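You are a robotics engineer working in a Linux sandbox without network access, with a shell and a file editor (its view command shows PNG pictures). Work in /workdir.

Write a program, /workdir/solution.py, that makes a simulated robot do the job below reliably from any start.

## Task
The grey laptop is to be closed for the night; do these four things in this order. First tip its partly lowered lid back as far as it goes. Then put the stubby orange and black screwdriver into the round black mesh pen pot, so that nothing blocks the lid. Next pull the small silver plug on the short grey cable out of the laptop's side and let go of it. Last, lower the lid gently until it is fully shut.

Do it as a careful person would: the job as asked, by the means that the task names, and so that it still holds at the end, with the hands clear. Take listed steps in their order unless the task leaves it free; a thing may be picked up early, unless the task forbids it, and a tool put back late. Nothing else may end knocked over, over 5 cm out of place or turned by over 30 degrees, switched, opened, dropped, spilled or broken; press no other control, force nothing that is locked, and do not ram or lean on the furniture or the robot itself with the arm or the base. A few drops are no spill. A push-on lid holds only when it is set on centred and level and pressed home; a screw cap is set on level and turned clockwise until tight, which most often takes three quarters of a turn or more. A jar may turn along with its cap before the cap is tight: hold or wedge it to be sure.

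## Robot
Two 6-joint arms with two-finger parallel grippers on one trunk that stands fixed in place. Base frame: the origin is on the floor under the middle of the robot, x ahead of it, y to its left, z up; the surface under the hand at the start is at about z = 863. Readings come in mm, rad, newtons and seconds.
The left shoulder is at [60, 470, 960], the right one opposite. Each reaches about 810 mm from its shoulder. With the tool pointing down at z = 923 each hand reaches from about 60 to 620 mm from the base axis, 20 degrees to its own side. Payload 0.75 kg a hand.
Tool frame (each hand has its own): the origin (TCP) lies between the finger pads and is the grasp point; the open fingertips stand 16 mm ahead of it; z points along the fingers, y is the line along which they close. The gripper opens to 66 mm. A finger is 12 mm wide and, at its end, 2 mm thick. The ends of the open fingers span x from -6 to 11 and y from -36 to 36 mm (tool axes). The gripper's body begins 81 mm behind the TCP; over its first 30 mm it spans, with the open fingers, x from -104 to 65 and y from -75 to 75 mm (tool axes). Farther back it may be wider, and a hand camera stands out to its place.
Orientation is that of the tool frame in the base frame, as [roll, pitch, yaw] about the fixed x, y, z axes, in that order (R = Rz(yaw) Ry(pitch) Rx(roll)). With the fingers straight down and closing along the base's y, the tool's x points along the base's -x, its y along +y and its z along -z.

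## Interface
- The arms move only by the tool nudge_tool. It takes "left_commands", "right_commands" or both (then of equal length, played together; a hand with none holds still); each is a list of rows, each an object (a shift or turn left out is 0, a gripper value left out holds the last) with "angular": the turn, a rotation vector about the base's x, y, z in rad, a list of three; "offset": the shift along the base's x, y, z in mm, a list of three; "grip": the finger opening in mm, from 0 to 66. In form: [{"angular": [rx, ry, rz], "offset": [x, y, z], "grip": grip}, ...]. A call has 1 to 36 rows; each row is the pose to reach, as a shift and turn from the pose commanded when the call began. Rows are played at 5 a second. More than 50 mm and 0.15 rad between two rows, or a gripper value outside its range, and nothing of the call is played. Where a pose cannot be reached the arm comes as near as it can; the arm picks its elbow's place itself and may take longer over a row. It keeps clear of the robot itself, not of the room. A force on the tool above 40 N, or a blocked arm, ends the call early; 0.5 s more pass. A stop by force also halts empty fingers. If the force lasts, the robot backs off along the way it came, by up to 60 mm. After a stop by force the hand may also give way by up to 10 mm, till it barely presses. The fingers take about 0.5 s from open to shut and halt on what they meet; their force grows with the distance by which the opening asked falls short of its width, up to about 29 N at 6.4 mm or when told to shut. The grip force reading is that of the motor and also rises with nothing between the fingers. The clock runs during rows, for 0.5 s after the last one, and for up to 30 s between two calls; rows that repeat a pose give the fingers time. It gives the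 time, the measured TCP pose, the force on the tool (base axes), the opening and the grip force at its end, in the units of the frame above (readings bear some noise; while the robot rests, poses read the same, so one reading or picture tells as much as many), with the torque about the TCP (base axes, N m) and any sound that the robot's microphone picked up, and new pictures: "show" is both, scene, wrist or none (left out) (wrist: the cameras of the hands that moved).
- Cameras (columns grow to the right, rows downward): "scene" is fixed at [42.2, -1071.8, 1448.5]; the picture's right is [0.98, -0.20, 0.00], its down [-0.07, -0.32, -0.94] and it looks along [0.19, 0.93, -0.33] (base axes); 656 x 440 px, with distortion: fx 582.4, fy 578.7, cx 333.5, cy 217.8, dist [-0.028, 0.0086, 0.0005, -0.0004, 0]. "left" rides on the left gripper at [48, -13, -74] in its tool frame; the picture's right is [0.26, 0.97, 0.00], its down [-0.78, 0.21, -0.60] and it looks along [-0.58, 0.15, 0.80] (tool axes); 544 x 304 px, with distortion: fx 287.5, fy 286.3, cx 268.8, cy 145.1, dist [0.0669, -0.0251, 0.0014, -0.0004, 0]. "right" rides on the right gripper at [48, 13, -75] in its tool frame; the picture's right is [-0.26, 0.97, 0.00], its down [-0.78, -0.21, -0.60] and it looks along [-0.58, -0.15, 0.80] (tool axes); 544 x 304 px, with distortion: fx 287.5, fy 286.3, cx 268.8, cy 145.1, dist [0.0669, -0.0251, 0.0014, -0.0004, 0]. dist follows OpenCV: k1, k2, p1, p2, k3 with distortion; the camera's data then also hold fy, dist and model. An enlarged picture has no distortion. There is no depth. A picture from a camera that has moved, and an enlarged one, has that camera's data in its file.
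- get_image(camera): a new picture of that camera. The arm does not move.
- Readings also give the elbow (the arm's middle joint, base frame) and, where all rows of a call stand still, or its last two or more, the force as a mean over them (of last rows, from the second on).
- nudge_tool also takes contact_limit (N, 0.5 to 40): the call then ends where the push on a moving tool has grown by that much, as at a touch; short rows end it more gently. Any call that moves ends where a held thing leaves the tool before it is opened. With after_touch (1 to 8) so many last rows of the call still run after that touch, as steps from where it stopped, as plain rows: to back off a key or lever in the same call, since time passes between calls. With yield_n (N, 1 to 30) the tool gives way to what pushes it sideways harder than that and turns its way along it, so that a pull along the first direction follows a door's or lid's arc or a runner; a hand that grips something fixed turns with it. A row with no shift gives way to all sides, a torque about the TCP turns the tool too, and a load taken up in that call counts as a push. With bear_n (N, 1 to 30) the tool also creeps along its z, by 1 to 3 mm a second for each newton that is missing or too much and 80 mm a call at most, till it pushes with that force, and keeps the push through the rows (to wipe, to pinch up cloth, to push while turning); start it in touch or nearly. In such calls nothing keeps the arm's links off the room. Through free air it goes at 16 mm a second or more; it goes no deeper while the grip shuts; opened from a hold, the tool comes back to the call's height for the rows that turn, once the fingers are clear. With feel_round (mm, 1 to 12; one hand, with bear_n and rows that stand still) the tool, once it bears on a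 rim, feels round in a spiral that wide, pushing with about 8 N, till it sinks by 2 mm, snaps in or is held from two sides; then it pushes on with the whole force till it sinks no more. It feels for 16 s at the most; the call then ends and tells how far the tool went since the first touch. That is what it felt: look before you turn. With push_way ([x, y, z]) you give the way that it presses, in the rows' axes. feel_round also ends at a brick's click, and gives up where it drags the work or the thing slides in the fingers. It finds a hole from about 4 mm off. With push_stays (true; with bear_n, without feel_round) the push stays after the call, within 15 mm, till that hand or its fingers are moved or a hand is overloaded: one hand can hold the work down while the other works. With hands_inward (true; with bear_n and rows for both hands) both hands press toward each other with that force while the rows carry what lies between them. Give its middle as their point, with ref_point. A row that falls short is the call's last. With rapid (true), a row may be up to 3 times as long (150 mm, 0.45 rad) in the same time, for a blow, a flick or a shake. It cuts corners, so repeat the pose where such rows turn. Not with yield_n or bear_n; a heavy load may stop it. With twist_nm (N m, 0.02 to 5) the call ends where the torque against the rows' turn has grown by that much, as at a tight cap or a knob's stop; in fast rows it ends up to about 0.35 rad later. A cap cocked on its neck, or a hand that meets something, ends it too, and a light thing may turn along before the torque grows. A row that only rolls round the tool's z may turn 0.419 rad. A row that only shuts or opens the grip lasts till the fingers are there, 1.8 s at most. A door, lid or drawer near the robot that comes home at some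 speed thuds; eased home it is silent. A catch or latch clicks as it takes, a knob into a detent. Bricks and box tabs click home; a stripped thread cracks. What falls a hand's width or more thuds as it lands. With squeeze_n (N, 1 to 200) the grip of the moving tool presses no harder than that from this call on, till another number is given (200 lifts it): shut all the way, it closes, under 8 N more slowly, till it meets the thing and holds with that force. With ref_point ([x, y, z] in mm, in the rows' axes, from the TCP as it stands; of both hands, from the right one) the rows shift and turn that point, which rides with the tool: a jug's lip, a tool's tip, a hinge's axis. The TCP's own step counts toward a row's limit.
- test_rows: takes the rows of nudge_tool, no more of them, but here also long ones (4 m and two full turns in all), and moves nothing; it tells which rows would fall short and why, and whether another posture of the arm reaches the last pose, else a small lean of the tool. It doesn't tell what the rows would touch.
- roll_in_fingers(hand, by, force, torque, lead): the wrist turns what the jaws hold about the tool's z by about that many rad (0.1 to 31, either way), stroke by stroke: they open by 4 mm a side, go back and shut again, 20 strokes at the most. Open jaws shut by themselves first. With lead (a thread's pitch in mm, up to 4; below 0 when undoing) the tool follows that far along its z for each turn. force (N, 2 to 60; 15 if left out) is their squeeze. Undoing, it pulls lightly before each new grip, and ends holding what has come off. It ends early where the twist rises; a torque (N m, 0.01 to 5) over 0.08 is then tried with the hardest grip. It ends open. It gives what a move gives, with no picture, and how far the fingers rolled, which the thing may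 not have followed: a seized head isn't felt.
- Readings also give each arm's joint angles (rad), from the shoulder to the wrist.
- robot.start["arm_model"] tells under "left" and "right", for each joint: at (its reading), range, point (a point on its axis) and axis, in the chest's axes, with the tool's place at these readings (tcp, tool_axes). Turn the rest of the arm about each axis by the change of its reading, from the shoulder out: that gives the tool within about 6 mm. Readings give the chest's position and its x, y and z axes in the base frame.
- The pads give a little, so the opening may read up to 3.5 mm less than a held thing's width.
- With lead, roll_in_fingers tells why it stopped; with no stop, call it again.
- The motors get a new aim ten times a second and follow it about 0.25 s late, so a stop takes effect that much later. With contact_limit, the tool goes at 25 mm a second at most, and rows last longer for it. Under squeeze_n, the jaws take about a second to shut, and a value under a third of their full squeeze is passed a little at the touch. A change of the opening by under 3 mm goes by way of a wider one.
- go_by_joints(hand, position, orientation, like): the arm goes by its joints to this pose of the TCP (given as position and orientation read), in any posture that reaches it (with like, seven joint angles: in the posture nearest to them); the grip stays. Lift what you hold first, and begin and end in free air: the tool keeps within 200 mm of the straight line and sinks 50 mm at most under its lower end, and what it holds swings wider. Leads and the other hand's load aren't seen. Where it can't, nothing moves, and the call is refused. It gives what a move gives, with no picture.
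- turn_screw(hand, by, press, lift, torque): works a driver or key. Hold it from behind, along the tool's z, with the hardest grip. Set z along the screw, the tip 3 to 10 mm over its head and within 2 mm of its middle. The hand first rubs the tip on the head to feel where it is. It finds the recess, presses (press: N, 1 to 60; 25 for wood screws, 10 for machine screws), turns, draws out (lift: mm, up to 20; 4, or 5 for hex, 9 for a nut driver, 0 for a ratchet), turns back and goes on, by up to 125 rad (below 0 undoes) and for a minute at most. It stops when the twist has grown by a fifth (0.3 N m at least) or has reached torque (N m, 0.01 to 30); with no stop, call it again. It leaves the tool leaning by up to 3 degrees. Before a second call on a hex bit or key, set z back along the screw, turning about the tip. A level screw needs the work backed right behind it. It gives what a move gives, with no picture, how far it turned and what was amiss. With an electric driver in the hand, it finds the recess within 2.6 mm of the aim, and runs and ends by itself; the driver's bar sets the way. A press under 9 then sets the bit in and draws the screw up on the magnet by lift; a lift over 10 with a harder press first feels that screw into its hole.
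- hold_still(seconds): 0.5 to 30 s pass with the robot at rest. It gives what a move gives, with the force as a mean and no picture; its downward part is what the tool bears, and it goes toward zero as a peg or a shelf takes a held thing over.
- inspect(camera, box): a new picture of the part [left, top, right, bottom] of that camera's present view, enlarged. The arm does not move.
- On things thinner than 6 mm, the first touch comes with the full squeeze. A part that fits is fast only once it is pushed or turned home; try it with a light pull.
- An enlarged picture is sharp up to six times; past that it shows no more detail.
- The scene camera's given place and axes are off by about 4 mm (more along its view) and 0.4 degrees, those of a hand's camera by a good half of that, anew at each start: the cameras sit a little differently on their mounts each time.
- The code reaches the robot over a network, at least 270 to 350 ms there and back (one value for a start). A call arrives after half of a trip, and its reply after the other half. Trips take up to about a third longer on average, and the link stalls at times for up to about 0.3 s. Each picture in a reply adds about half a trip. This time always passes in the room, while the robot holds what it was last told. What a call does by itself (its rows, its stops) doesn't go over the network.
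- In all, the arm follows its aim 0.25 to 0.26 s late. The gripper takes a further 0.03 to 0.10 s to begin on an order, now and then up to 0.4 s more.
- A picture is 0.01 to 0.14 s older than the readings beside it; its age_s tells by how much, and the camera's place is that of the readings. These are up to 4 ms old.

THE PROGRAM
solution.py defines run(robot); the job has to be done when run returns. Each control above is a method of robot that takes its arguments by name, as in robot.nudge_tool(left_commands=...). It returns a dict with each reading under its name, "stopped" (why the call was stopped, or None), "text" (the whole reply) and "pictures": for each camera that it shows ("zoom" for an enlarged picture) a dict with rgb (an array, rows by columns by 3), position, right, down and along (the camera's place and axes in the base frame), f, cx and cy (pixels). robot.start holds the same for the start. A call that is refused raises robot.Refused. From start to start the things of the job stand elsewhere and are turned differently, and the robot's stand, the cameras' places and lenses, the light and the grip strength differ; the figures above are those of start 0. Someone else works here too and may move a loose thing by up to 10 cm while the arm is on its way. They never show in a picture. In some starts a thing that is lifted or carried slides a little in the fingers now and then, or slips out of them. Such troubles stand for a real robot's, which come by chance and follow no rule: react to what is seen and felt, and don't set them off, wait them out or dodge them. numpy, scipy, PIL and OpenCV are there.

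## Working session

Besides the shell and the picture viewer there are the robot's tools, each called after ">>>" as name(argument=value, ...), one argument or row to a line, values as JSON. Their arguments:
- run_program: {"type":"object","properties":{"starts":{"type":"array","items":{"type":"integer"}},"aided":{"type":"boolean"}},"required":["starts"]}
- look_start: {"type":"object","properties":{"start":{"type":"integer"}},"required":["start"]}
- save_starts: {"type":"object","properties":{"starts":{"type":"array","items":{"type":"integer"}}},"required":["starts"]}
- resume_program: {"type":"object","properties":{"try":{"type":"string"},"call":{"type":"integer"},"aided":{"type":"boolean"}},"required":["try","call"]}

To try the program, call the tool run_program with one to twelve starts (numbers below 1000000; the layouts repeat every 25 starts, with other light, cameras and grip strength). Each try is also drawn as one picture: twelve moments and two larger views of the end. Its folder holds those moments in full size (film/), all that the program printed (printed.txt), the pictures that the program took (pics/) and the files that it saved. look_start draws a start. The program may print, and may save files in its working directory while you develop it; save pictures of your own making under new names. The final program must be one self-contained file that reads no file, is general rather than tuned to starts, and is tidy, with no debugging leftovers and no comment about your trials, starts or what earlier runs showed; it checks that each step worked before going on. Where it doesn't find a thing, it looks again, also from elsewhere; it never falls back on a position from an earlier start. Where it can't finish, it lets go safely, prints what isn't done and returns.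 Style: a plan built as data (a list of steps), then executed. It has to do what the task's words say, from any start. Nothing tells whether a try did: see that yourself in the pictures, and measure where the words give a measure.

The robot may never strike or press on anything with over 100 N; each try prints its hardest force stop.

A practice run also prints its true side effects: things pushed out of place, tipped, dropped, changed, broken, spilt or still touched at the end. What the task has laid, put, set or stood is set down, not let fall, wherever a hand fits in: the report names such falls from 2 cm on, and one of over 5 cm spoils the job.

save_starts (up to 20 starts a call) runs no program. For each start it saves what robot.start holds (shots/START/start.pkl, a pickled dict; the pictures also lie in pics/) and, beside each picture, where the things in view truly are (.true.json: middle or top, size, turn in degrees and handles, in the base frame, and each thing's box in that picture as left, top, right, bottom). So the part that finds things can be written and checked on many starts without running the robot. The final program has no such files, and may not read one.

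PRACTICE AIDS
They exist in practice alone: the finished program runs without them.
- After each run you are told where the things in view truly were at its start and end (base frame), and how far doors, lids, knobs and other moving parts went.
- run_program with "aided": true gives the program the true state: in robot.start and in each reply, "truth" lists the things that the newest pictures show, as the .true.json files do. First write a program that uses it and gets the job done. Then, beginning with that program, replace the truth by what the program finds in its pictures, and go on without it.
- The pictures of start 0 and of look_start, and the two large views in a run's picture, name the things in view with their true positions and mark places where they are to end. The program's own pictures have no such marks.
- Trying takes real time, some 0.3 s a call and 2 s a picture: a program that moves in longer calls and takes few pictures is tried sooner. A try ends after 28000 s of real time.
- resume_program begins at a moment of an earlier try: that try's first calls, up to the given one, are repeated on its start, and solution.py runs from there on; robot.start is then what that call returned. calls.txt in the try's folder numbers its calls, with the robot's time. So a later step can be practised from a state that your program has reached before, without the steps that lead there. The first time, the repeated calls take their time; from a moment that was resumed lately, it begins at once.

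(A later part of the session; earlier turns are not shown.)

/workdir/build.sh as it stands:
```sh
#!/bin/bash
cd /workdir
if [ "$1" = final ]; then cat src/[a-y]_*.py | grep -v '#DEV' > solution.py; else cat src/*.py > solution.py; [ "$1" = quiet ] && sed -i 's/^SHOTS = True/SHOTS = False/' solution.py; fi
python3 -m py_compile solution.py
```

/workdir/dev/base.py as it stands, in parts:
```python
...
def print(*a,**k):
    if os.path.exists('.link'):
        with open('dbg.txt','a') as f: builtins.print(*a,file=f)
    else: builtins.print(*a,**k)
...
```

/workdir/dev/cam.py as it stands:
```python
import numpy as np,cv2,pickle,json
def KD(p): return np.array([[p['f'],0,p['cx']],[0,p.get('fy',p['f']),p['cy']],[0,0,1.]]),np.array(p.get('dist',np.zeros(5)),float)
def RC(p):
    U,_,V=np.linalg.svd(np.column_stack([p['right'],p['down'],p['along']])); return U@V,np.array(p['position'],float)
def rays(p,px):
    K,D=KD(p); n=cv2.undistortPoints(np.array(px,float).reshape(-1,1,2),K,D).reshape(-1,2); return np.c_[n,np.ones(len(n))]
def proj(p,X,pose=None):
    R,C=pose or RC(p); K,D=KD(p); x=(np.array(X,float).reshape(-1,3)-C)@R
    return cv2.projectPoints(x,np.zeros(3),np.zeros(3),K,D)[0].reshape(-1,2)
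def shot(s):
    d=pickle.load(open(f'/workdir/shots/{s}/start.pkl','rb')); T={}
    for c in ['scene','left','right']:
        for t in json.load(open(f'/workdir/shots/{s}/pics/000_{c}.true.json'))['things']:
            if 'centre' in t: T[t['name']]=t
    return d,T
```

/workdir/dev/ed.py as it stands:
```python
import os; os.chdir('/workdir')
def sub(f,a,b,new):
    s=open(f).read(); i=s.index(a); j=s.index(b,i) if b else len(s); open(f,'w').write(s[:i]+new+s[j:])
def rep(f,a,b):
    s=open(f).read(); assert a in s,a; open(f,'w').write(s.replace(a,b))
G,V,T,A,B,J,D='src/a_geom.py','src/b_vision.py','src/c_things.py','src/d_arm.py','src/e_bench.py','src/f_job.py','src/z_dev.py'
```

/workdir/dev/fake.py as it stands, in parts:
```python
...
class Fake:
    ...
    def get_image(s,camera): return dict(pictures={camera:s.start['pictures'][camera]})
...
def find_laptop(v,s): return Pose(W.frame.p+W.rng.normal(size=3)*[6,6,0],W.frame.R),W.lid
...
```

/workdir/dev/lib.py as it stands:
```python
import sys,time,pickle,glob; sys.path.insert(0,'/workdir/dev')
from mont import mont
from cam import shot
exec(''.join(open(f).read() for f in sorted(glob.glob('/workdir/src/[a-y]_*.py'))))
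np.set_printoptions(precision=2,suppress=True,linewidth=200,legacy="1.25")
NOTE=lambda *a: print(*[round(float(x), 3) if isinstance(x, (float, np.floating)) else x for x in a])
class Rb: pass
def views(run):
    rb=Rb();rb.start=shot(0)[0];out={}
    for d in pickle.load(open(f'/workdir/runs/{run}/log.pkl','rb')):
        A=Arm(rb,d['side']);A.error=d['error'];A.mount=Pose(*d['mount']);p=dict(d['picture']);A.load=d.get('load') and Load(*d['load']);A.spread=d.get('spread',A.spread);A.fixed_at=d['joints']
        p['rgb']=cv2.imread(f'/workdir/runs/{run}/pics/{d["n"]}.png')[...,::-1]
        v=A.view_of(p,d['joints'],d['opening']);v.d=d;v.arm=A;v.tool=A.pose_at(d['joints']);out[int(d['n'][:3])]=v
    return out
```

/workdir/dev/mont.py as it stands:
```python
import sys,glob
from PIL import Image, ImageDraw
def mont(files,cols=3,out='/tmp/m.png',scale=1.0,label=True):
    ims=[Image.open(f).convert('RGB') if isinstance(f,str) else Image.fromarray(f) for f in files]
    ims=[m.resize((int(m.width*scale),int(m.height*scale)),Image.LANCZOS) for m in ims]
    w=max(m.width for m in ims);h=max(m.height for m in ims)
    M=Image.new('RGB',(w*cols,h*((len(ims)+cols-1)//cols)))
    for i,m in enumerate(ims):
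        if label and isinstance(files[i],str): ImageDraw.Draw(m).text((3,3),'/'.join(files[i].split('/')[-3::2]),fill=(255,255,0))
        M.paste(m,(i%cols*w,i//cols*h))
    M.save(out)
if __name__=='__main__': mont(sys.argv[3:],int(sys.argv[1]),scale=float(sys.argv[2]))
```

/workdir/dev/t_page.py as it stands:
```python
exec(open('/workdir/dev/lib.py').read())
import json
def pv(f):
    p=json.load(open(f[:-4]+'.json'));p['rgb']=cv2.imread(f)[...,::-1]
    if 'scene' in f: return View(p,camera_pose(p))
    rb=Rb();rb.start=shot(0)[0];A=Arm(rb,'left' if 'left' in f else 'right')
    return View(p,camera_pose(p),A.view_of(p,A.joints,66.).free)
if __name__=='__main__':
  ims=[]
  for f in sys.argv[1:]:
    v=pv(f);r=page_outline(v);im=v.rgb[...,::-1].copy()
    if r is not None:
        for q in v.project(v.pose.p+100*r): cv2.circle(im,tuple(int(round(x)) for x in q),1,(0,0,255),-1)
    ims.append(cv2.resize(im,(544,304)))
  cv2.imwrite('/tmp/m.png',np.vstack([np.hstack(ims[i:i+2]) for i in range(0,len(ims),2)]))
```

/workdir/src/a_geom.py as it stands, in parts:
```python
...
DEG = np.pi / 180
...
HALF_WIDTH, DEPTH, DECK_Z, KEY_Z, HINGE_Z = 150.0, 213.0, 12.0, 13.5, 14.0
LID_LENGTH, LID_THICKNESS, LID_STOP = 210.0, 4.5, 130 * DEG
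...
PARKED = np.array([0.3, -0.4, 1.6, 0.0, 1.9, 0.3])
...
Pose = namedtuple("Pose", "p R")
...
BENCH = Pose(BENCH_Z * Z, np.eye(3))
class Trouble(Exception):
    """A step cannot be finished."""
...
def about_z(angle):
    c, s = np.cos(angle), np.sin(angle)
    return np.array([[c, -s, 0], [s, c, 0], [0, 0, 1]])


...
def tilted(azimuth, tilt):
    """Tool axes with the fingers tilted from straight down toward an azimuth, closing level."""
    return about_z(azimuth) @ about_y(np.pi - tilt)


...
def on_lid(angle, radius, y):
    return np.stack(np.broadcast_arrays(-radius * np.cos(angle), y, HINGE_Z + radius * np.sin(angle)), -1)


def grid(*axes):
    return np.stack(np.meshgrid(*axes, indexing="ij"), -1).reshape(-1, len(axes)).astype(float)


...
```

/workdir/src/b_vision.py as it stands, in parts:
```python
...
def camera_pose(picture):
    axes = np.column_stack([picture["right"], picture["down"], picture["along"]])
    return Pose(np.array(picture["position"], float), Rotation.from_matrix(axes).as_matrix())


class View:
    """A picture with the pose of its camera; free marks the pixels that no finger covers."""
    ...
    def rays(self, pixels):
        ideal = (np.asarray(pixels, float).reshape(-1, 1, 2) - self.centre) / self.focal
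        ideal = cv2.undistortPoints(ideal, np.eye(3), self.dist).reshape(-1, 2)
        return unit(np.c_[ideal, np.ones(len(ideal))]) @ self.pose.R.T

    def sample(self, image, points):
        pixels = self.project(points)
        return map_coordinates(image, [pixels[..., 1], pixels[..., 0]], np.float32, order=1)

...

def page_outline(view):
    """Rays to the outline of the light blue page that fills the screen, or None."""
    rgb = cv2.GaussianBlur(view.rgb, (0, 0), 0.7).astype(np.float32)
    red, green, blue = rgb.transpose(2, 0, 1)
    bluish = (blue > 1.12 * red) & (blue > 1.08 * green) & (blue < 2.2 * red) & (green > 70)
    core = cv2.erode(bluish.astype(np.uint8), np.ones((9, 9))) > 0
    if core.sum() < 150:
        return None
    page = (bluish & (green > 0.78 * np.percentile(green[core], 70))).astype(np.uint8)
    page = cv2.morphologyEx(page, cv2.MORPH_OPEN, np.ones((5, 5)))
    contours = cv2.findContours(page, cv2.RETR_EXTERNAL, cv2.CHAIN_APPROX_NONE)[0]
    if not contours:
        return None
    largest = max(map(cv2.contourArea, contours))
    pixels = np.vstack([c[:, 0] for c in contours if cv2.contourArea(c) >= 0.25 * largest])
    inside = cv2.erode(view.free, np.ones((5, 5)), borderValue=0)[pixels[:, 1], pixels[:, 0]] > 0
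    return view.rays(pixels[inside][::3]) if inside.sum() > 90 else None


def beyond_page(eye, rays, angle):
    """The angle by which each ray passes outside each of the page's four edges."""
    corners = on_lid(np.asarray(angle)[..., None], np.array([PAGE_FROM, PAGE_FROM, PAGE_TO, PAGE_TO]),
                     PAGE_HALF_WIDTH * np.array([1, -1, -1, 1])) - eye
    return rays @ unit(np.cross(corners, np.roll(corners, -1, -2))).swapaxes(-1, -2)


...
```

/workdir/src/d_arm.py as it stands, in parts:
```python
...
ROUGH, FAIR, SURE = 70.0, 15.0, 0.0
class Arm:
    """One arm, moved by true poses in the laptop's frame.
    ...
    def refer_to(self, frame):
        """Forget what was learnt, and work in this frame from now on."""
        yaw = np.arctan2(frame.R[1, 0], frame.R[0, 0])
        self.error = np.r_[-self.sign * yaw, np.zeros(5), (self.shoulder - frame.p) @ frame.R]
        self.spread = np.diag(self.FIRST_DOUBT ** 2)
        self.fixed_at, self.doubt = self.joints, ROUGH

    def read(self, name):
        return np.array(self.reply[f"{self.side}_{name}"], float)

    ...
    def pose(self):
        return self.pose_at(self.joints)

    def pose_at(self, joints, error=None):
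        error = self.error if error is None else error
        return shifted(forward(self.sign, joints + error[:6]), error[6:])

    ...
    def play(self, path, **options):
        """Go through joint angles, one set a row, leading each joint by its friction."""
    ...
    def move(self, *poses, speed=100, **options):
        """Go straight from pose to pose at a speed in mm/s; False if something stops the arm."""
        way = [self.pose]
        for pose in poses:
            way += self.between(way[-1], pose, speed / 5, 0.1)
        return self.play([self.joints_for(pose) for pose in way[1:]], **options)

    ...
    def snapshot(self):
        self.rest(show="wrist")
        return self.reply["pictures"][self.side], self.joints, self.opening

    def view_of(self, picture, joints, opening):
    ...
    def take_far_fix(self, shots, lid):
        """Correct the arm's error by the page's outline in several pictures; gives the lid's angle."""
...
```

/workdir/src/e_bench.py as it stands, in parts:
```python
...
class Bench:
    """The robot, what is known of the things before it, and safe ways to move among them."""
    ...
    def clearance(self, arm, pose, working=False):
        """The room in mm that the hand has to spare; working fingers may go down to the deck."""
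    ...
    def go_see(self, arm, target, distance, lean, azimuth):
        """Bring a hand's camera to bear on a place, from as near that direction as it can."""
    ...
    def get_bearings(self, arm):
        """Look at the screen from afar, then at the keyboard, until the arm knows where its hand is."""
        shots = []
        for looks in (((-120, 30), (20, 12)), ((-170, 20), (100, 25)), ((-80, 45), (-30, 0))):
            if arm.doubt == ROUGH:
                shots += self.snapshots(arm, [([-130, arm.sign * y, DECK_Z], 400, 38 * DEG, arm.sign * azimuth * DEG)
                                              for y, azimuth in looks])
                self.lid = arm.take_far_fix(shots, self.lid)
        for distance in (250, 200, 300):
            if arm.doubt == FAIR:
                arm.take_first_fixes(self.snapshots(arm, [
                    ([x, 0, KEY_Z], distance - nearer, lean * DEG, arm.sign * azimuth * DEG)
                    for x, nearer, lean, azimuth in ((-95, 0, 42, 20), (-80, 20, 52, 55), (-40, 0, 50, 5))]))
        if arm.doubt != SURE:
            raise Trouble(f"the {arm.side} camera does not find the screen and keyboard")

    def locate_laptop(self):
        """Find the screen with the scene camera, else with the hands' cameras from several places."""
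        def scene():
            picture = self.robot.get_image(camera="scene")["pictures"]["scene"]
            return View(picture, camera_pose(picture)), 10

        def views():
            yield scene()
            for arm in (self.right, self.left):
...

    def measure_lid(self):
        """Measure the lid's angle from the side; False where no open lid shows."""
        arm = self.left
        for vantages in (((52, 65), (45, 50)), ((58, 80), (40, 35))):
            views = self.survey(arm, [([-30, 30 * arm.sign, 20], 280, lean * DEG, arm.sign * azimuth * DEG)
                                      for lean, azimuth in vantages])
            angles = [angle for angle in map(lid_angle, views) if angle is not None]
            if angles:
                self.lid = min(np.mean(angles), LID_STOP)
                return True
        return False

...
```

View /tmp/m.png

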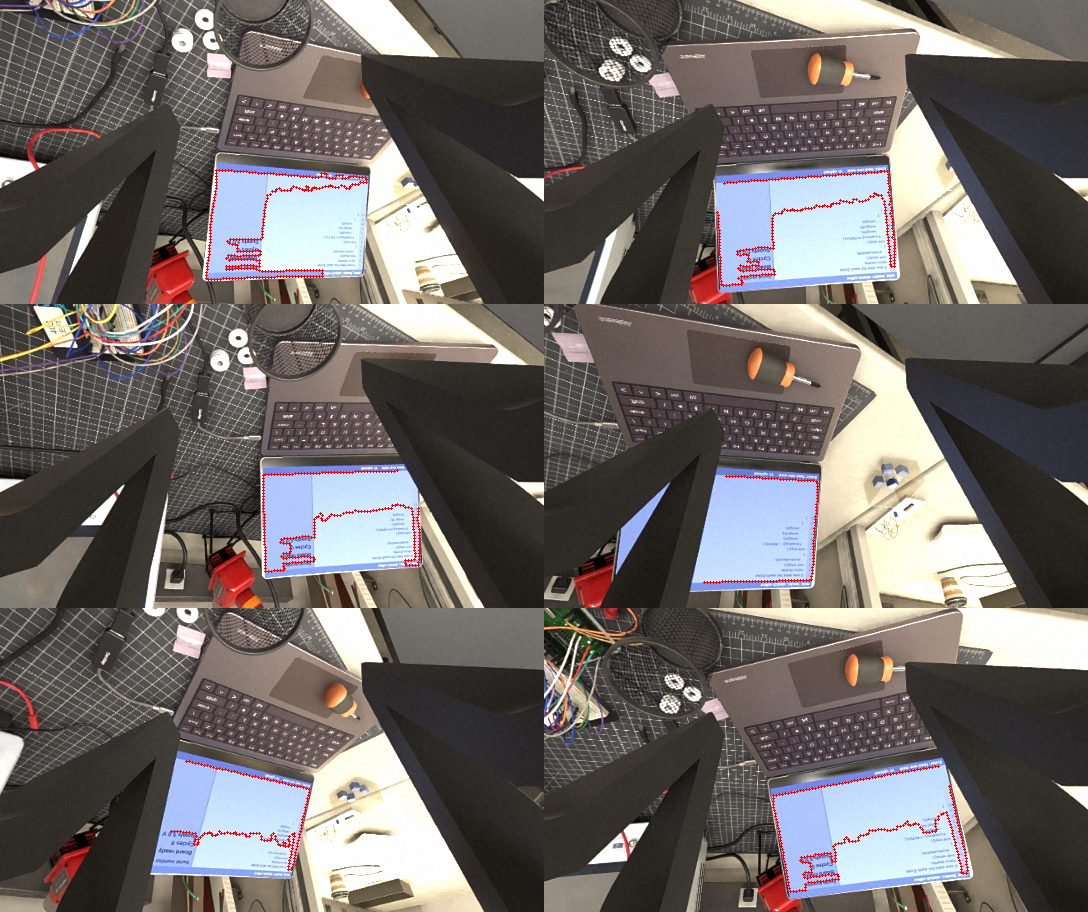

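```bash
cd /workdir; cat > dev/t_col.py <<'E'
exec(open('/workdir/dev/lib.py').read())
import os
rows=[]
for d in sorted(glob.glob('/workdir/runs/0[12]*')):
    run=d.split('/')[-1]
    try: V=views(run)
    except Exception as e: continue
    for side in('left','right'):
        cs=[]
        ns=[n for n in V if V[n].d['side']==side and V[n].d['ok']]
        for n in ns:
            v=V[n];a=70*DEG if side=='left' and n in ns[:3] else LID_STOP
            g=grid(np.linspace(45,180,8),np.linspace(-30,50,6));P=on_lid(a,g[:,0],g[:,1])
            if (v.pose.p-[0,0,14])@[-np.sin(a),0,-np.cos(a)]<20: continue
            ok=v.sample(v.free,P)>.99
            if ok.sum()<6: continue
            c=np.median([v.sample(v.rgb[...,k],P)[ok] for k in range(3)],1);cs.append(np.r_[c,n])
        if cs:
            cs=np.array(cs);rows+=[(run,side,c) for c in cs]
pickle.dump(rows,open('/tmp/cols.pkl','wb'))
C=np.array([r[2] for r in rows]);print(len(C))
for name,key in (('b/r',C[:,2]/C[:,0]),('b/g',C[:,2]/C[:,1]),('g/r',C[:,1]/C[:,0]),('g',C[:,1])):
    print(name,np.percentile(key,[0,1,5,50,95,99,100]))
    o=np.argsort(key)
    for oo in (o,o[::-1]):
      seen=[]
      for i in oo:
        if rows[i][:2] not in seen: seen.append(rows[i][:2]);print('   ',*rows[i])
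        if len(seen)==3:break
E
python3 dev/t_col.py; python3 -c "
import cv2
for n,p in (('034',(240,300)),('037',(240,260)),('037',(240,200)),('034',(120,400)),('034',(160,395)),('042',(120,350))): print(cv2.blur(cv2.imread('runs/022_start306/pics/%s_right.png'%n),(5,5))[p][::-1])"
```

```text
1561
b/r [0.67 1.25 1.34 1.45 1.52 1.56 1.62]
    015_start113 left [93.29 67.13 62.2  21.  ]
    011_start6 left [174.56 167.54 201.85 120.  ]
    017_start205 left [158.91 154.18 192.71  30.  ]
    013_start101 left [155.29 182.2  251.09  23.  ]
    013_start103 right [142.78 165.13 227.21 102.  ]
    013_start104 left [145.85 169.14 230.77 110.  ]
b/g [0.93 1.22 1.27 1.32 1.35 1.37 1.39]
    015_start113 left [93.29 67.13 62.2  21.  ]
    012_start22 right [196.92 213.95 254.39 112.  ]
    012_start21 right [190.84 211.86 254.86 237.  ]
    012_start15 left [143.61 159.69 221.48  23.  ]
    013_start101 left [147.66 172.72 238.08 106.  ]
    013_start103 right [142.78 165.13 227.21 102.  ]
g/r [0.72 1.   1.04 1.1  1.13 1.15 1.17]
    015_start113 left [93.29 67.13 62.2  21.  ]
    011_start6 left [165.27 158.05 191.84   7.  ]
    017_start205 left [158.91 154.18 192.71  30.  ]
    013_start101 left [128.74 151.14 207.75   5.  ]
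    013_start104 left [142.17 165.14 222.3    5.  ]
    013_start103 right [149.5  173.6  235.26  38.  ]
g [ 67.13 133.11 142.02 162.03 190.08 200.81 213.95]
    015_start113 left [93.29 67.13 62.2  21.  ]
    022_start301 left [107.84 121.65 161.89  30.  ]
    011_start14 right [111.19 125.65 172.69  42.  ]
    012_start22 right [196.92 213.95 254.39 112.  ]
    012_start21 right [190.84 211.86 254.86 237.  ]
    013_start103 right [181.89 209.75 254.14  86.  ]
[228 255 255]
[219 247 254]
[179 204 254]
[41 39 37]
[254 254 254]
[255 254 223]
```

```bash
cd /workdir; nproc; cat > dev/t_far.py <<'E'
exec(open('/workdir/dev/lib.py').read())
import json
from multiprocessing import Pool
from collections import Counter
NOTE=lambda *a:None
def pic(run,n,side):
    f=f'/workdir/runs/{run}/pics/{n:03d}_{side}';p=json.load(open(f+'.json'));p['rgb']=cv2.imread(f+'.png')[...,::-1];return p
def alter(p,g): return dict(p,rgb=np.clip(p['rgb']*np.array(g),0,255).astype(np.uint8))
G=dict(same=1,dark=.6,bright=1.3,vbright=1.6,warm=(1.08,1,.9),cool=(.9,1,1.1),bcool=(1.2,1.3,1.42),bwarm=(1.4,1.3,1.2))
def one(a):
    run,side,g=a
    C=[c for c in pickle.load(open(f'/workdir/runs/{run}/calls.pkl','rb')) if c['side']==side and 'show' in c['k']]
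    L=[d for d in pickle.load(open(f'/workdir/runs/{run}/log.pkl','rb')) if d['side']==side and d['ok']]
    rb=Rb();rb.start=dict(shot(0)[0]);A=Arm(rb,side);rb.start['pictures']={side:alter(pic(run,0,side),G[g])}
    A.refer_to(Pose(np.array([458,66,863.]),about_z(23*DEG)))
    true=L[min(9,len(L)-1)]['error'] if L else A.error.copy()
    rng=np.random.default_rng(abs(hash(a))%1000);yaw=rng.normal()*6*DEG
    A.error=np.r_[true[0]+A.sign*yaw,np.zeros(5),about_z(yaw)@true[6:]+rng.normal(size=3)*[40,40,0]]
    shots=[(alter(pic(run,c['n'],side),G[g]),np.delete(c['joint angles'],2),66.) for c in C[:2]]
    lid=A.take_far_fix(shots,(70 if side=='left' else 130)*DEG)
    j=L[0]['joints'] if L else shots[0][1]
    return a,A.doubt,np.linalg.norm(A.pose_at(j).p-A.pose_at(j,true).p),lid/DEG
if __name__=='__main__':
    runs=[d.split('/')[-1] for p in sys.argv[1:] for d in sorted(glob.glob(f'/workdir/runs/{p}*'))]
    with Pool() as P: R=P.map(one,list(itertools.product(runs,('left','right'),G)))
    for g in G:
        r=[x for x in R if x[0][2]==g];ok=[x for x in r if x[1]==FAIR]
        print(g,len(ok),'/',len(r),'err',np.percentile([x[2] for x in ok] or [0],[50,90,100]),'bad',[x[0][0][9:]+x[0][1][0] for x in r if x[1]!=FAIR][:10])
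E
time OMP_NUM_THREADS=1 python3 dev/t_far.py 017 022; cat dev/t_scene.py | cut -c1-200
```

```text
2
exec(open('/workdir/dev/lib.py').read())
from multiprocessing import Pool
import os
def one(s):
    d,T=shot(s);p=d['pictures']['scene'];f=find_laptop(View(p,camera_pose(p)),10)
    if 'laptop lid' not in T: T=shot(s%25)[1]
    h=np.array(T['laptop lid']['centre'])+[32,13.5,0]
    return (s,round(np.linalg.norm(h-p['position']))),f and [round(x) for x in(*(f[0].p-h)[:2],np.arctan2(f[0].R[1,0],f[0].R[0,0])/DEG-23,f[1]/DEG-70)]
R=Pool().map(one,sorted(map(int,os.listdir('/workdir/shots'))))
print(len(R),[r for r in R if r[1] is None or np.hypot(*r[1][:2])>18 or abs(r[1][2])>4])multiprocessing.pool.RemoteTraceback: 
"""
Traceback (most recent call last):
  File "/workdir/dev/t_far.py", line 19, in one
    shots=[(alter(pic(run,c['n'],side),G[g]),np.delete(c['joint angles'],2),66.) for c in C[:2]]
                  ~~~^^^^^^^^^^^^^^^^^
  File "/workdir/dev/t_far.py", line 7, in pic
    f=f'/workdir/runs/{run}/pics/{n:03d}_{side}';p=json.load(open(f+'.json'));p['rgb']=cv2.imread(f+'.png')[...,::-1];return p
                                                             ~~~~^^^^^^^^^^^
FileNotFoundError: [Errno 2] No such file or directory: '/workdir/runs/017_start203/pics/004_left.json'
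"""

The above exception was the direct cause of the following exception:

Traceback (most recent call last):
  File "/workdir/dev/t_far.py", line 25, in <module>
    with Pool() as P: R=P.map(one,list(itertools.product(runs,('left','right'),G)))
                        ~~~~~^^^^^^^^^^^^^^^^^^^^^^^^^^^^^^^^^^^^^^^^^^^^^^^^^^^^^^
FileNotFoundError: [Errno 2] No such file or directory: '/workdir/runs/017_start203/pics/004_left.json'

real	0m0.551s
user	0m0.524s
sys	0m0.087s
```

```bash
cd /workdir; python3 - <<'E'
s=open('dev/t_far.py').read()
s=s.replace("f=f'/workdir/runs/{run}/pics/{n:03d}_{side}';","f=sorted(glob.glob(f'/workdir/runs/{run}/pics/*_{side}.png'))[n][:-4];")
s=s.replace("pic(run,c['n'],side)","pic(run,i+1,side)").replace("for c in C[:2]]","for i,c in enumerate(C[:2])]")
s=s.replace("abs(hash(a))%1000","sum(map(ord,''.join(a)))")
open('dev/t_far.py','w').write(s)
E
time OMP_NUM_THREADS=1 python3 dev/t_far.py 017 022
```

```text
same 34 / 36 err [ 7.64 16.45 41.96] bad ['203r', '306r']
dark 32 / 36 err [ 7.97 20.59 40.64] bad ['203r', '301l', '303r', '306r']
bright 27 / 36 err [ 8.11 19.6  50.79] bad ['21r', '302r', '305r', '306l', '306r', '307r', '309r', '310l', '310r']
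vbright 3 / 36 err [8.08 8.12 8.13] bad ['113l', '113r', '14l', '14r', '203l', '203r', '205l', '205r', '207l', '207r']
warm 25 / 36 err [ 8.58 12.29 20.22] bad ['14l', '205l', '205r', '207l', '300l', '301r', '302l', '303r', '306l', '306r']
cool 33 / 36 err [ 7.8  14.2  44.04] bad ['203r', '303l', '306r']
bcool 27 / 36 err [ 7.47 13.26 27.41] bad ['203r', '21r', '302r', '305r', '306l', '306r', '307r', '309r', '310l']
bwarm 18 / 36 err [ 9.85 15.69 20.73] bad ['205l', '207l', '207r', '21r', '300l', '301r', '302l', '302r', '303r', '304r']
real	0m24.938s
user	0m45.520s
sys	0m2.290s
```

```bash
cd /workdir; OMP_NUM_THREADS=1 python3 dev/t_scene.py; python3 - <<'E'
exec(open('dev/ed.py').read())
sub(V,'def page_outline(view):','def beyond_page','''def page_outline(view):
    """Rays to the outline of the light blue page that fills the screen, or None."""
    red, green, blue = cv2.GaussianBlur(view.rgb, (0, 0), 0.7).astype(np.float32).transpose(2, 0, 1)
    washed_out = blue > 245
    bluish = (blue > 1.12 * red) & ((blue > 1.08 * green) | washed_out) & (blue < 2.2 * red) & (green > 50)
    core = cv2.erode(bluish * view.free, np.ones((9, 9))) > 0
    if core.sum() < 150:
        return None
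    page = (bluish | washed_out) & (green > 0.78 * np.percentile(green[core], 70))
    _, patches = cv2.connectedComponents(cv2.morphologyEx(page.astype(np.uint8), cv2.MORPH_OPEN, np.ones((5, 5))))
    sizes = np.bincount(patches[core & (patches > 0)], minlength=1)
    page = np.isin(patches, np.flatnonzero(sizes > 0.25 * sizes.max())).astype(np.uint8)
    if not page.any():
        return None
    pixels = np.vstack(cv2.findContours(page, cv2.RETR_EXTERNAL, cv2.CHAIN_APPROX_NONE)[0])[:, 0]
    usable = cv2.polylines(np.zeros_like(page), [cv2.convexHull(pixels)], True, 1, 5)
    usable = usable * cv2.erode(view.free, np.ones((5, 5)), borderValue=0)
    pixels = pixels[usable[pixels[:, 1], pixels[:, 0]] > 0]
    return view.rays(pixels[::3]) if len(pixels) > 90 else None


''')
E
OMP_NUM_THREADS=1 python3 dev/t_far.py 017 022; OMP_NUM_THREADS=1 python3 dev/t_scene.py
```

```text
45 [((21, 910), None), ((203, 1170), [-24, 70, -15, 4]), ((205, 1419), [-34, 49, -15, 3]), ((207, 1066), None)]
same 35 / 36 err [ 6.58 10.9  18.38] bad ['203r']
dark 35 / 36 err [ 7.44 12.64 17.12] bad ['203r']
bright 34 / 36 err [ 7.65 14.1  30.43] bad ['203r', '306r']
vbright 27 / 36 err [13.41 27.89 33.43] bad ['205r', '21r', '301r', '304r', '305r', '306l', '306r', '307r', '308r']
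warm 32 / 36 err [ 8.35 13.77 31.87] bad ['205l', '207l', '303r', '306r']
cool 34 / 36 err [ 7.45 13.02 23.08] bad ['203r', '303l']
bcool 34 / 36 err [ 7.69 12.05 31.92] bad ['203r', '306r']
bwarm 32 / 36 err [ 9.97 14.92 34.31] bad ['205l', '207l', '21r', '306r']
45 [((21, 910), None), ((203, 1170), [-24, 70, -15, 4]), ((205, 1419), [-35, 49, -15, 3]), ((207, 1066), [5, 102, -5, 3])]
```

```bash
cd /workdir; grep "far fix" runs/017_start203/dbg.txt; python3 dev/t_page.py $(ls runs/017_start203/pics/*_right.png | sed -n 2,3p) $(ls runs/022_start306/pics/*_right.png | sed -n 2,3p) runs/017_start203/pics/000_scene.png runs/017_start207/pics/000_scene.png; python3 - <<'E'
import sys; sys.argv=['x']
s=open('/workdir/dev/t_far.py').read().replace("NOTE=lambda *a:None","").split("if __name__")[0]
exec(s)
print(one(('017_start203','right','same')))
E
```

```text
far fix left True [ 23.43 157.32   7.95] 71.858 0.783 [0.28 0.1  0.27 0.16]
far fix right True [ -5.05 147.99  12.41] 128.508 0.753 [0.33 0.12 0.13 0.21]
far fix right False [-4.77 80.73  7.06] 127.645 0.859 [0.41 0.15 0.1  0.27]
(('017_start203', 'right', 'same'), 70.0, 91.5056385810785, 130.0)
```

View /tmp/m.png

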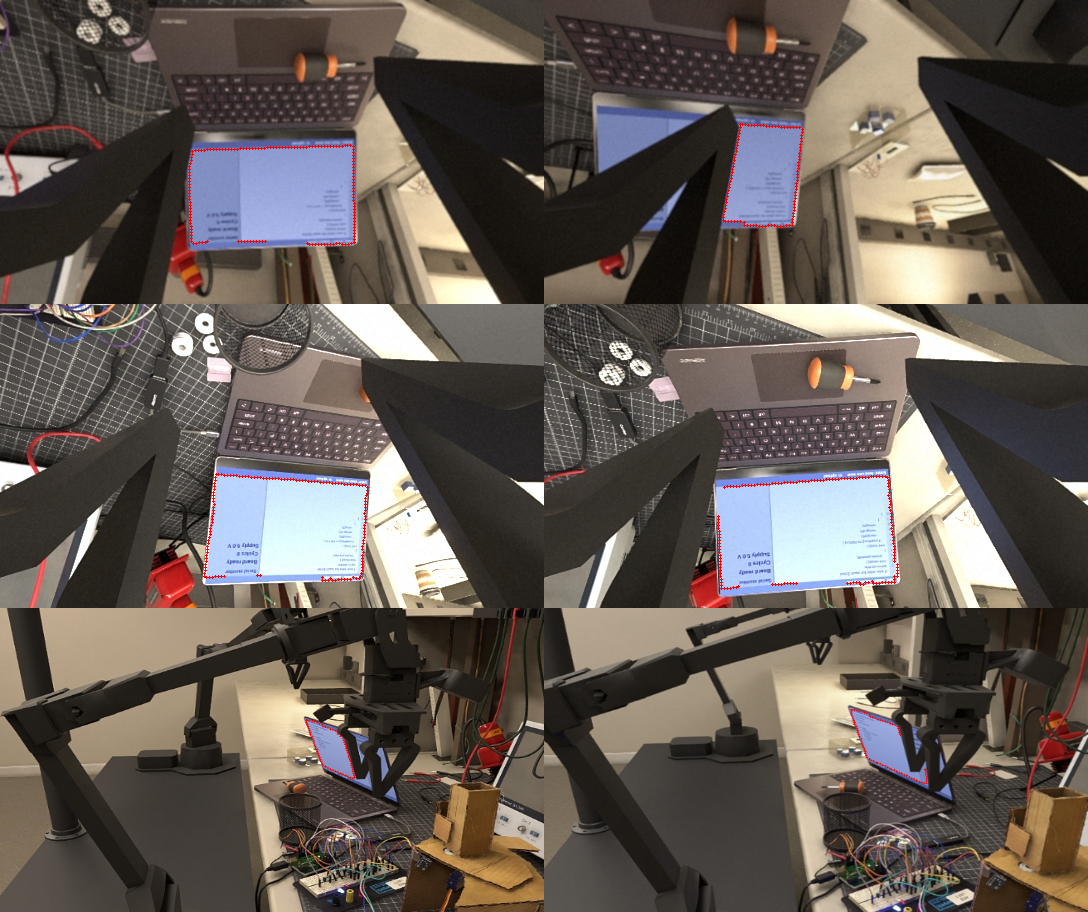

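```bash
cd /workdir; python3 - <<'E'
exec(open('dev/ed.py').read())
sub(B,'    def locate_laptop(self):','    def measure_lid','''    def overviews(self):
        """Views of the bench, each with the slack of its camera's place, taken as the arms move about.

        The arms are dark, so the brightest of the scene pictures so far shows what they hid.
        """
        pictures = []

        def scene():
            pictures.append(self.robot.get_image(camera="scene")["pictures"]["scene"])
            brightest = dict(pictures[0], rgb=np.max([picture["rgb"] for picture in pictures], 0))
            return View(brightest, camera_pose(brightest))

        scene()
        for arm in (self.right, self.left):
            arm.refer_to(BENCH)
            arm.play(np.linspace(arm.joints, PARKED, 15))
        yield scene(), 10
        for arm in (self.right, self.left):
            self.out.add(arm)
            for y, azimuth in arm.sign * np.array([(-250, 45), (-150, 30), (-80, 15), (-150, 0)]):
                arm.move(Pose(np.array([200, y, 300]), tilted(azimuth * DEG, 35 * DEG)), speed=150)
                yield scene(), 10
                shot = arm.snapshot()
                yield View(shot[0], camera_pose(shot[0]), arm.view_of(*shot).free), 20
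            arm.play(np.linspace(arm.joints, PARKED, 15))

    def locate_laptop(self):
        for view, slack in self.overviews():
            found = find_laptop(view, slack)
            NOTE("laptop", found and (found[0].p, np.arctan2(found[0].R[1, 0], found[0].R[0, 0]) / DEG, found[1] / DEG))  #DEV
            if found:
                self.frame, self.lid = found[0], min(found[1], LID_STOP)
                for arm in (self.right, self.left):
                    arm.refer_to(self.frame)
                return
        raise Trouble("the laptop's screen is not to be seen")

''')
rep(B,'if arm.doubt == FAIR:','if arm.doubt != SURE:')
E
./build.sh quiet; OMP_NUM_THREADS=1 timeout 550 python3 dev/fake.py 30 none 2>&1 | tail -4; python3 dev/dig.py 022_start308 022_start300 022_start305; grep -n "fix left" runs/022_start308/dbg.txt | head -9 | cut -c1-200; grep first runs/022_start308/dbg.txt
```

```text
30 (True, (), (), (), 0)
time [209.2 257.3 274.2]
022_start300 
  TIP0 lap[452, 63, 863, 22, 71] FARlT[-13,6,7,72,0.707,0.08] l[177,177,178] pushed[-2.1,-3.6,2.1] lid130.5(0.25) lid130.2(0.24) 
  PUT0 FARrT[-9,-3,2,128,0.858,0.18] r[182,183,183] pot(-261,-149 0.46/0.26) sd(-128,9,198° 1.04) sd(-128,11,201° 1.06) GRASP l0>y85,59° sd(-127,11,200° 1.15) **#51 ['heard: click, click, click, click']** **#52 ['heard: click, click']** nofix sd(-69,-74,164° 1.02) sd(-68,-73,165° 1.05) sd(-68,-73,165° 1.05) GRASP r-12>y15,119° sd(-69,-72,165° 1.15) sd(-69,-73,164° 1.16) atpick[0.4,0.0,0.2] **#72 ['heard: click, click']** sd(-178,13,119° 1.05) sd(-178,13,118° 1.07) GRASP r38 sd(-180,15,118° 1.03) sd(-179,16,118° 1.02) atpick[0.3,0.1,1.1] nofix rimshown[0.3] pot(-260,-149 0.30/0.00) nofix rimshown[0.6] pot(-262,-149 0.30/0.00) inpot[-1.1,-1.4,-1.5] pot(-260,-149 0.40/0.14) orangeinpot[650.1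] 
  PULL0 pl(-43,-162 1.1) pl(-44,-162 1.2) pl(-43,-162 1.2) atplug[-0.7,-0.4,0.5] pulled[-0.5,-29.8,-1.1,9.6] pl(-42,-190 0.7) 
  SHUT0 lid130.5(0.25) lid130.2(0.24) ajar[1.4] eased[0.2] home[0.0] nofix real[474.8,14.4]
022_start305 
  TIP0 lap[452, 74, 863, 23, 71] FARlT[-18,24,11,74,0.689,0.08] l[157,158,157] pushed[-1.4,-2.0,1.2] lid130.8(0.22) lid130.5(0.22) 
  PUT0 FARrT[-8,16,2,129,0.678,0.09] r[181,183,182] pot(-261,-149 0.47/0.22) sd(-112,19,105° 1.05) sd(-111,19,108° 1.06) GRASP r38 sd(-109,16,97° 1.02) sd(-110,16,105° 1.00) atpick[1.8,0.5,-0.7] **#55 ['heard: click, click']** **#59 ['heard: click, click, click, click', 'stopped in row 8 (right hand): the held thing left the tool; the commanded pose is now the measured one']** pot(-259,-149 0.41/0.14) orangeinpot[0.0] 
  PUT1 sd(-110,7,125° 1.03) sd(-109,8,127° 1.04) GRASP l0>y85,59° sd(-109,8,124° 1.13) sd(-109,8,125° 1.14) atpick[-0.1,-0.4,-0.8] sd(-173,84,64° 1.03) sd(-175,85,61° 1.07) GRASP r38 sd(-175,85,61° 1.04) sd(-176,85,62° 1.03) atpick[0.7,1.6,0.0] nofix rimshown[0.3] pot(-258,-148 0.27/0.00) nofix rimshown[0.7] pot(-261,-147 0.46/0.00) inpot[2.1,-0.1,-3.1] pot(-260,-150 0.39/0.16) orangeinpot[666.2] 
  PULL0 pl(-43,-161 1.1) pl(-44,-162 1.2) pl(-43,-162 1.2) atplug[0.1,-0.7,-1.1] pulled[1.3,-28.4,-0.8,9.9] pl(-41,-188 0.7) 
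  SHUT0 lid130.8(0.23) lid130.8(0.22) ajar[3.2] eased[-0.0] home[-0.3] nofix real[534.4,13.2]
022_start308 
  TIP0 lap[460, 14, 863, 22, 70] FARlT[-1,9,-1,70,0.762,0.08] l[] l[] JUMP12:6 JUMP15:6 JUMP17:6 l[186,186,186] pushed[-4.6,-2.9,2.5] lid130.8(0.23) lid130.5(0.14) 
  PUT0 FARrT[2,10,6,129,0.782,0.1] r[175,172,175] pot(-260,-149 0.45/0.26) sd(-118,-24,5° 1.03) sd(-118,-23,4° 1.08) GRASP r38 sd(-118,-24,360° 1.01) sd(-118,-24,360° 1.02) atpick[-0.4,0.1,0.2] nofix rimshown[0.4] pot(-259,-147 0.26/0.00) nofix rimshown[0.6] pot(-260,-147 0.38/0.00) inpot[0.1,-0.8,-3.5] pot(-260,-150 0.39/0.15) orangeinpot[656.1] 
  PULL0 pl(-44,-161 1.1) pl(-43,-161 1.2) pl(-43,-162 1.3) atplug[0.6,-0.2,-0.1] pulled[2.3,-27.9,3.0,10.0] pl(-40,-187 0.7) 
  SHUT0 lid131.0(0.19) lid130.5(0.16) ajar[1.8] eased[-0.4] home[-0.3] nofix real[372.6,8.7]
10:far fix left True [-1.02  9.2  -0.87] 69.991 0.762 [0.27 0.13 0.31 0.08]
13:  fix left pic 010_left True [ 4.96 -4.38 -0.5 ] [0.5  0.52 0.76] (16.2, [(48, [2.0, -1.0]), (48, [2.0, -1.0]), (42, [2.0, -20.0]), (40, [2.0, 18.0]), (35, [2.0, -39.0]), (35, [2.0, 37.0]), (28, [-
22:  fix left pic 012_left True [ 3.85 -4.14 -0.13] [0.38 0.3  0.73] (20.099999999999998, [(63, [3.0, -0.0]), (63, [3.0, -0.0]), (50, [3.0, -19.0]), (51, [2.0, 19.0]), (44, [2.0, 38.0]), (42, [3.0, -3
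23:  fix left pic 015_left True [ 0.53 -0.07 -0.08] [-0.04 -0.07  0.14] (19.2, [(62, [1.0, -0.0]), (62, [1.0, -0.0]), (40, [1.0, 19.0])])
24:  fix left pic 017_left True [-0.43 -0.64  0.01] [ 0.18  0.16 -0.26] (19.8, [(62, [-1.0, -1.0]), (62, [-1.0, -1.0]), (38, [-1.0, -20.0])])
25:  fix left pic 015_left True [ 4.44 -4.01 -0.35] [0.25 0.15 0.93] (19.2, [(61, [5.0, 0.0]), (61, [5.0, 0.0]), (51, [5.0, 19.0]), (50, [5.0, -19.0]), (43, [5.0, 38.0]), (44, [5.0, -38.0]), (35, [-13
26:  fix left pic 017_left True [-0.52 -0.85  0.33] [ 0.23  0.22 -0.29] (19.8, [(61, [-1.0, -1.0]), (61, [-1.0, -1.0]), (40, [-1.0, -20.0])])
27:  fix left pic 012_left True [0.09 0.18 0.18] [-0.01 -0.02  0.17] (20.4, [(63, [1.0, 0.0]), (63, [1.0, 0.0])])
28:  fix left pic 017_left True [ 4.06 -4.47 -0.47] [0.47 0.31 0.68] (19.8, [(61, [2.0, -1.0]), (61, [2.0, -1.0]), (51, [2.0, -20.0]), (49, [2.0, 18.0]), (45, [2.0, -39.0]), (41, [2.0, 37.0]), (31, [-
first fixes left [] [23.27 -0.23 -0.02  2.11 -0.53 -1.99] [ 46.22 -14.44 -76.56]
first fixes left [] [23.27 -0.23 -0.02  2.11 -0.53 -1.99] [ 46.22 -14.44 -76.56]
first fixes left [186, 186, 186] [22.61 -0.18  0.02  2.47 -0.24 -1.94] [ 46.22 -14.47 -76.5 ]
first fixes right [175, 172, 175] [-22.18   0.09  -0.53  -3.11  -2.    -1.7 ] [ 45.34  10.73 -74.16]
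```

```bash
cd /workdir; sed -n 1,22p runs/022_start308/dbg.txt | cut -c1-130; cat > /tmp/t.py <<'E'
exec(open('/workdir/dev/lib.py').read())
rb=Rb();rb.start=shot(8)[0];B=Bench(rb);B.lid=70*DEG
def tr(arm,pose): print('   ->',pose.p.round(),pose.R[:,2].round(2),round(B.clearance(arm,pose))); return True
B.travel=tr
for fx,fy in ((458,16),(458,116),(508,16),(508,116)):
  for doubt in (FAIR,ROUGH):
    A=B.left;A.refer_to(Pose(np.array([fx,fy,863.]),about_z(23*DEG)));A.doubt=doubt
    B.travel=tr if (fx,fy,doubt)==(458,16,FAIR) else (lambda *a:True)
    print(fx,fy,doubt,[[int(B.go_see(A,[x,0,KEY_Z],d-n,l*DEG,A.sign*a*DEG)) for x,n,l,a in ((-95, 0, 42, 20), (-80, 20, 52, 55), (-40, 0, 50, 5))] for d in (200,250,300,350)])
E
python3 /tmp/t.py
```

```text
STEP tip the lid back 0
  pic 001_scene
laptop (array([460.39,  14.26, 863.  ]), 22.359704587668283, 70.34441729217782)
   #2 3.6 r 11 [-327.6 -315.1  305.6] w 66.0 F [9.9, 4.1, 12.5] 
  arrival 3.204
   #3 7.7 l 16 [-296.   182.4  264.7] w 66.0 F [-0.3, 15.9, -9.3] 
  arrival 6.751
   #5 10.6 l 4 [-304.4  102.5  238.4] w 66.0 F [-1.1, 19.6, -9.3] 
  arrival 5.606
far fix left True [-1.02  9.2  -0.87] 69.991 0.762 [0.27 0.13 0.31 0.08]
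   #7 14.3 l 7 [-188.7   22.9  142.1] w 66.0 F [-8.3, 29.3, -10.7] 
  arrival 1.757
  fix left pic 010_left True [ 4.96 -4.38 -0.5 ] [0.5  0.52 0.76] (16.2, [(48, [2.0, -1.0]), (48, [2.0, -1.0]), (42, [2.0, -20.0])
first fixes left [] [23.27 -0.23 -0.02  2.11 -0.53 -1.99] [ 46.22 -14.44 -76.56]
first fixes left [] [23.27 -0.23 -0.02  2.11 -0.53 -1.99] [ 46.22 -14.44 -76.56]
   #9 17.7 l 4 [-208.9   60.8  178.1] w 66.0 F [6.0, -26.4, 7.8] 
  arrival 3.936
   #11 21.2 l 7 [-171.7  106.7  143.4] w 66.0 F [4.1, -16.1, 2.3] 
  arrival 2.811
   #13 25.3 l 9 [-188.1   37.   158.8] w 66.0 F [-4.6, 26.4, -9.6] 
  arrival 3.716
  fix left pic 012_left True [ 3.85 -4.14 -0.13] [0.38 0.3  0.73] (20.099999999999998, [(63, [3.0, -0.0]), (63, [3.0, -0.0]), (50,
   -> [-180.   45.  146.] [ 0.28 -0.2  -0.94] 13
   -> [-164.   57.  115.] [ 0.38 -0.32 -0.87] 2
   -> [-152.   64.  114.] [ 0.48 -0.34 -0.81] 2
   -> [-210.   60.  183.] [ 0.28 -0.2  -0.94] 50
   -> [-173.  106.  146.] [ 0.29 -0.41 -0.87] 9
   -> [-188.   36.  163.] [ 0.44 -0.16 -0.88] 31
   -> [-240.   75.  220.] [ 0.28 -0.2  -0.94] 88
   -> [-199.  136.  176.] [ 0.29 -0.41 -0.87] 44
   -> [-225.   44.  195.] [ 0.44 -0.16 -0.88] 63
458 16 15.0 [[0, 0, 0], [1, 1, 1], [1, 1, 1], [1, 1, 1]]
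458 16 70.0 [[0, 0, 0], [0, 0, 0], [0, 0, 0], [1, 1, 1]]
458 116 15.0 [[0, 0, 0], [1, 1, 1], [1, 1, 1], [1, 1, 1]]
458 116 70.0 [[0, 0, 0], [0, 0, 0], [0, 0, 0], [1, 1, 1]]
508 16 15.0 [[0, 0, 0], [1, 1, 1], [1, 1, 1], [1, 1, 1]]
508 16 70.0 [[0, 0, 0], [0, 0, 0], [0, 0, 0], [1, 1, 1]]
508 116 15.0 [[0, 0, 0], [1, 1, 1], [1, 1, 1], [1, 1, 1]]
508 116 70.0 [[0, 0, 0], [0, 0, 0], [0, 0, 0], [1, 1, 1]]
```

```bash
cd /workdir; python3 - <<'E'
exec(open('dev/ed.py').read())
rep(B,'for distance in (250, 200, 300):','for distance in (280, 250, 360):')
E
./build.sh quiet
```

```text
(no output)
```

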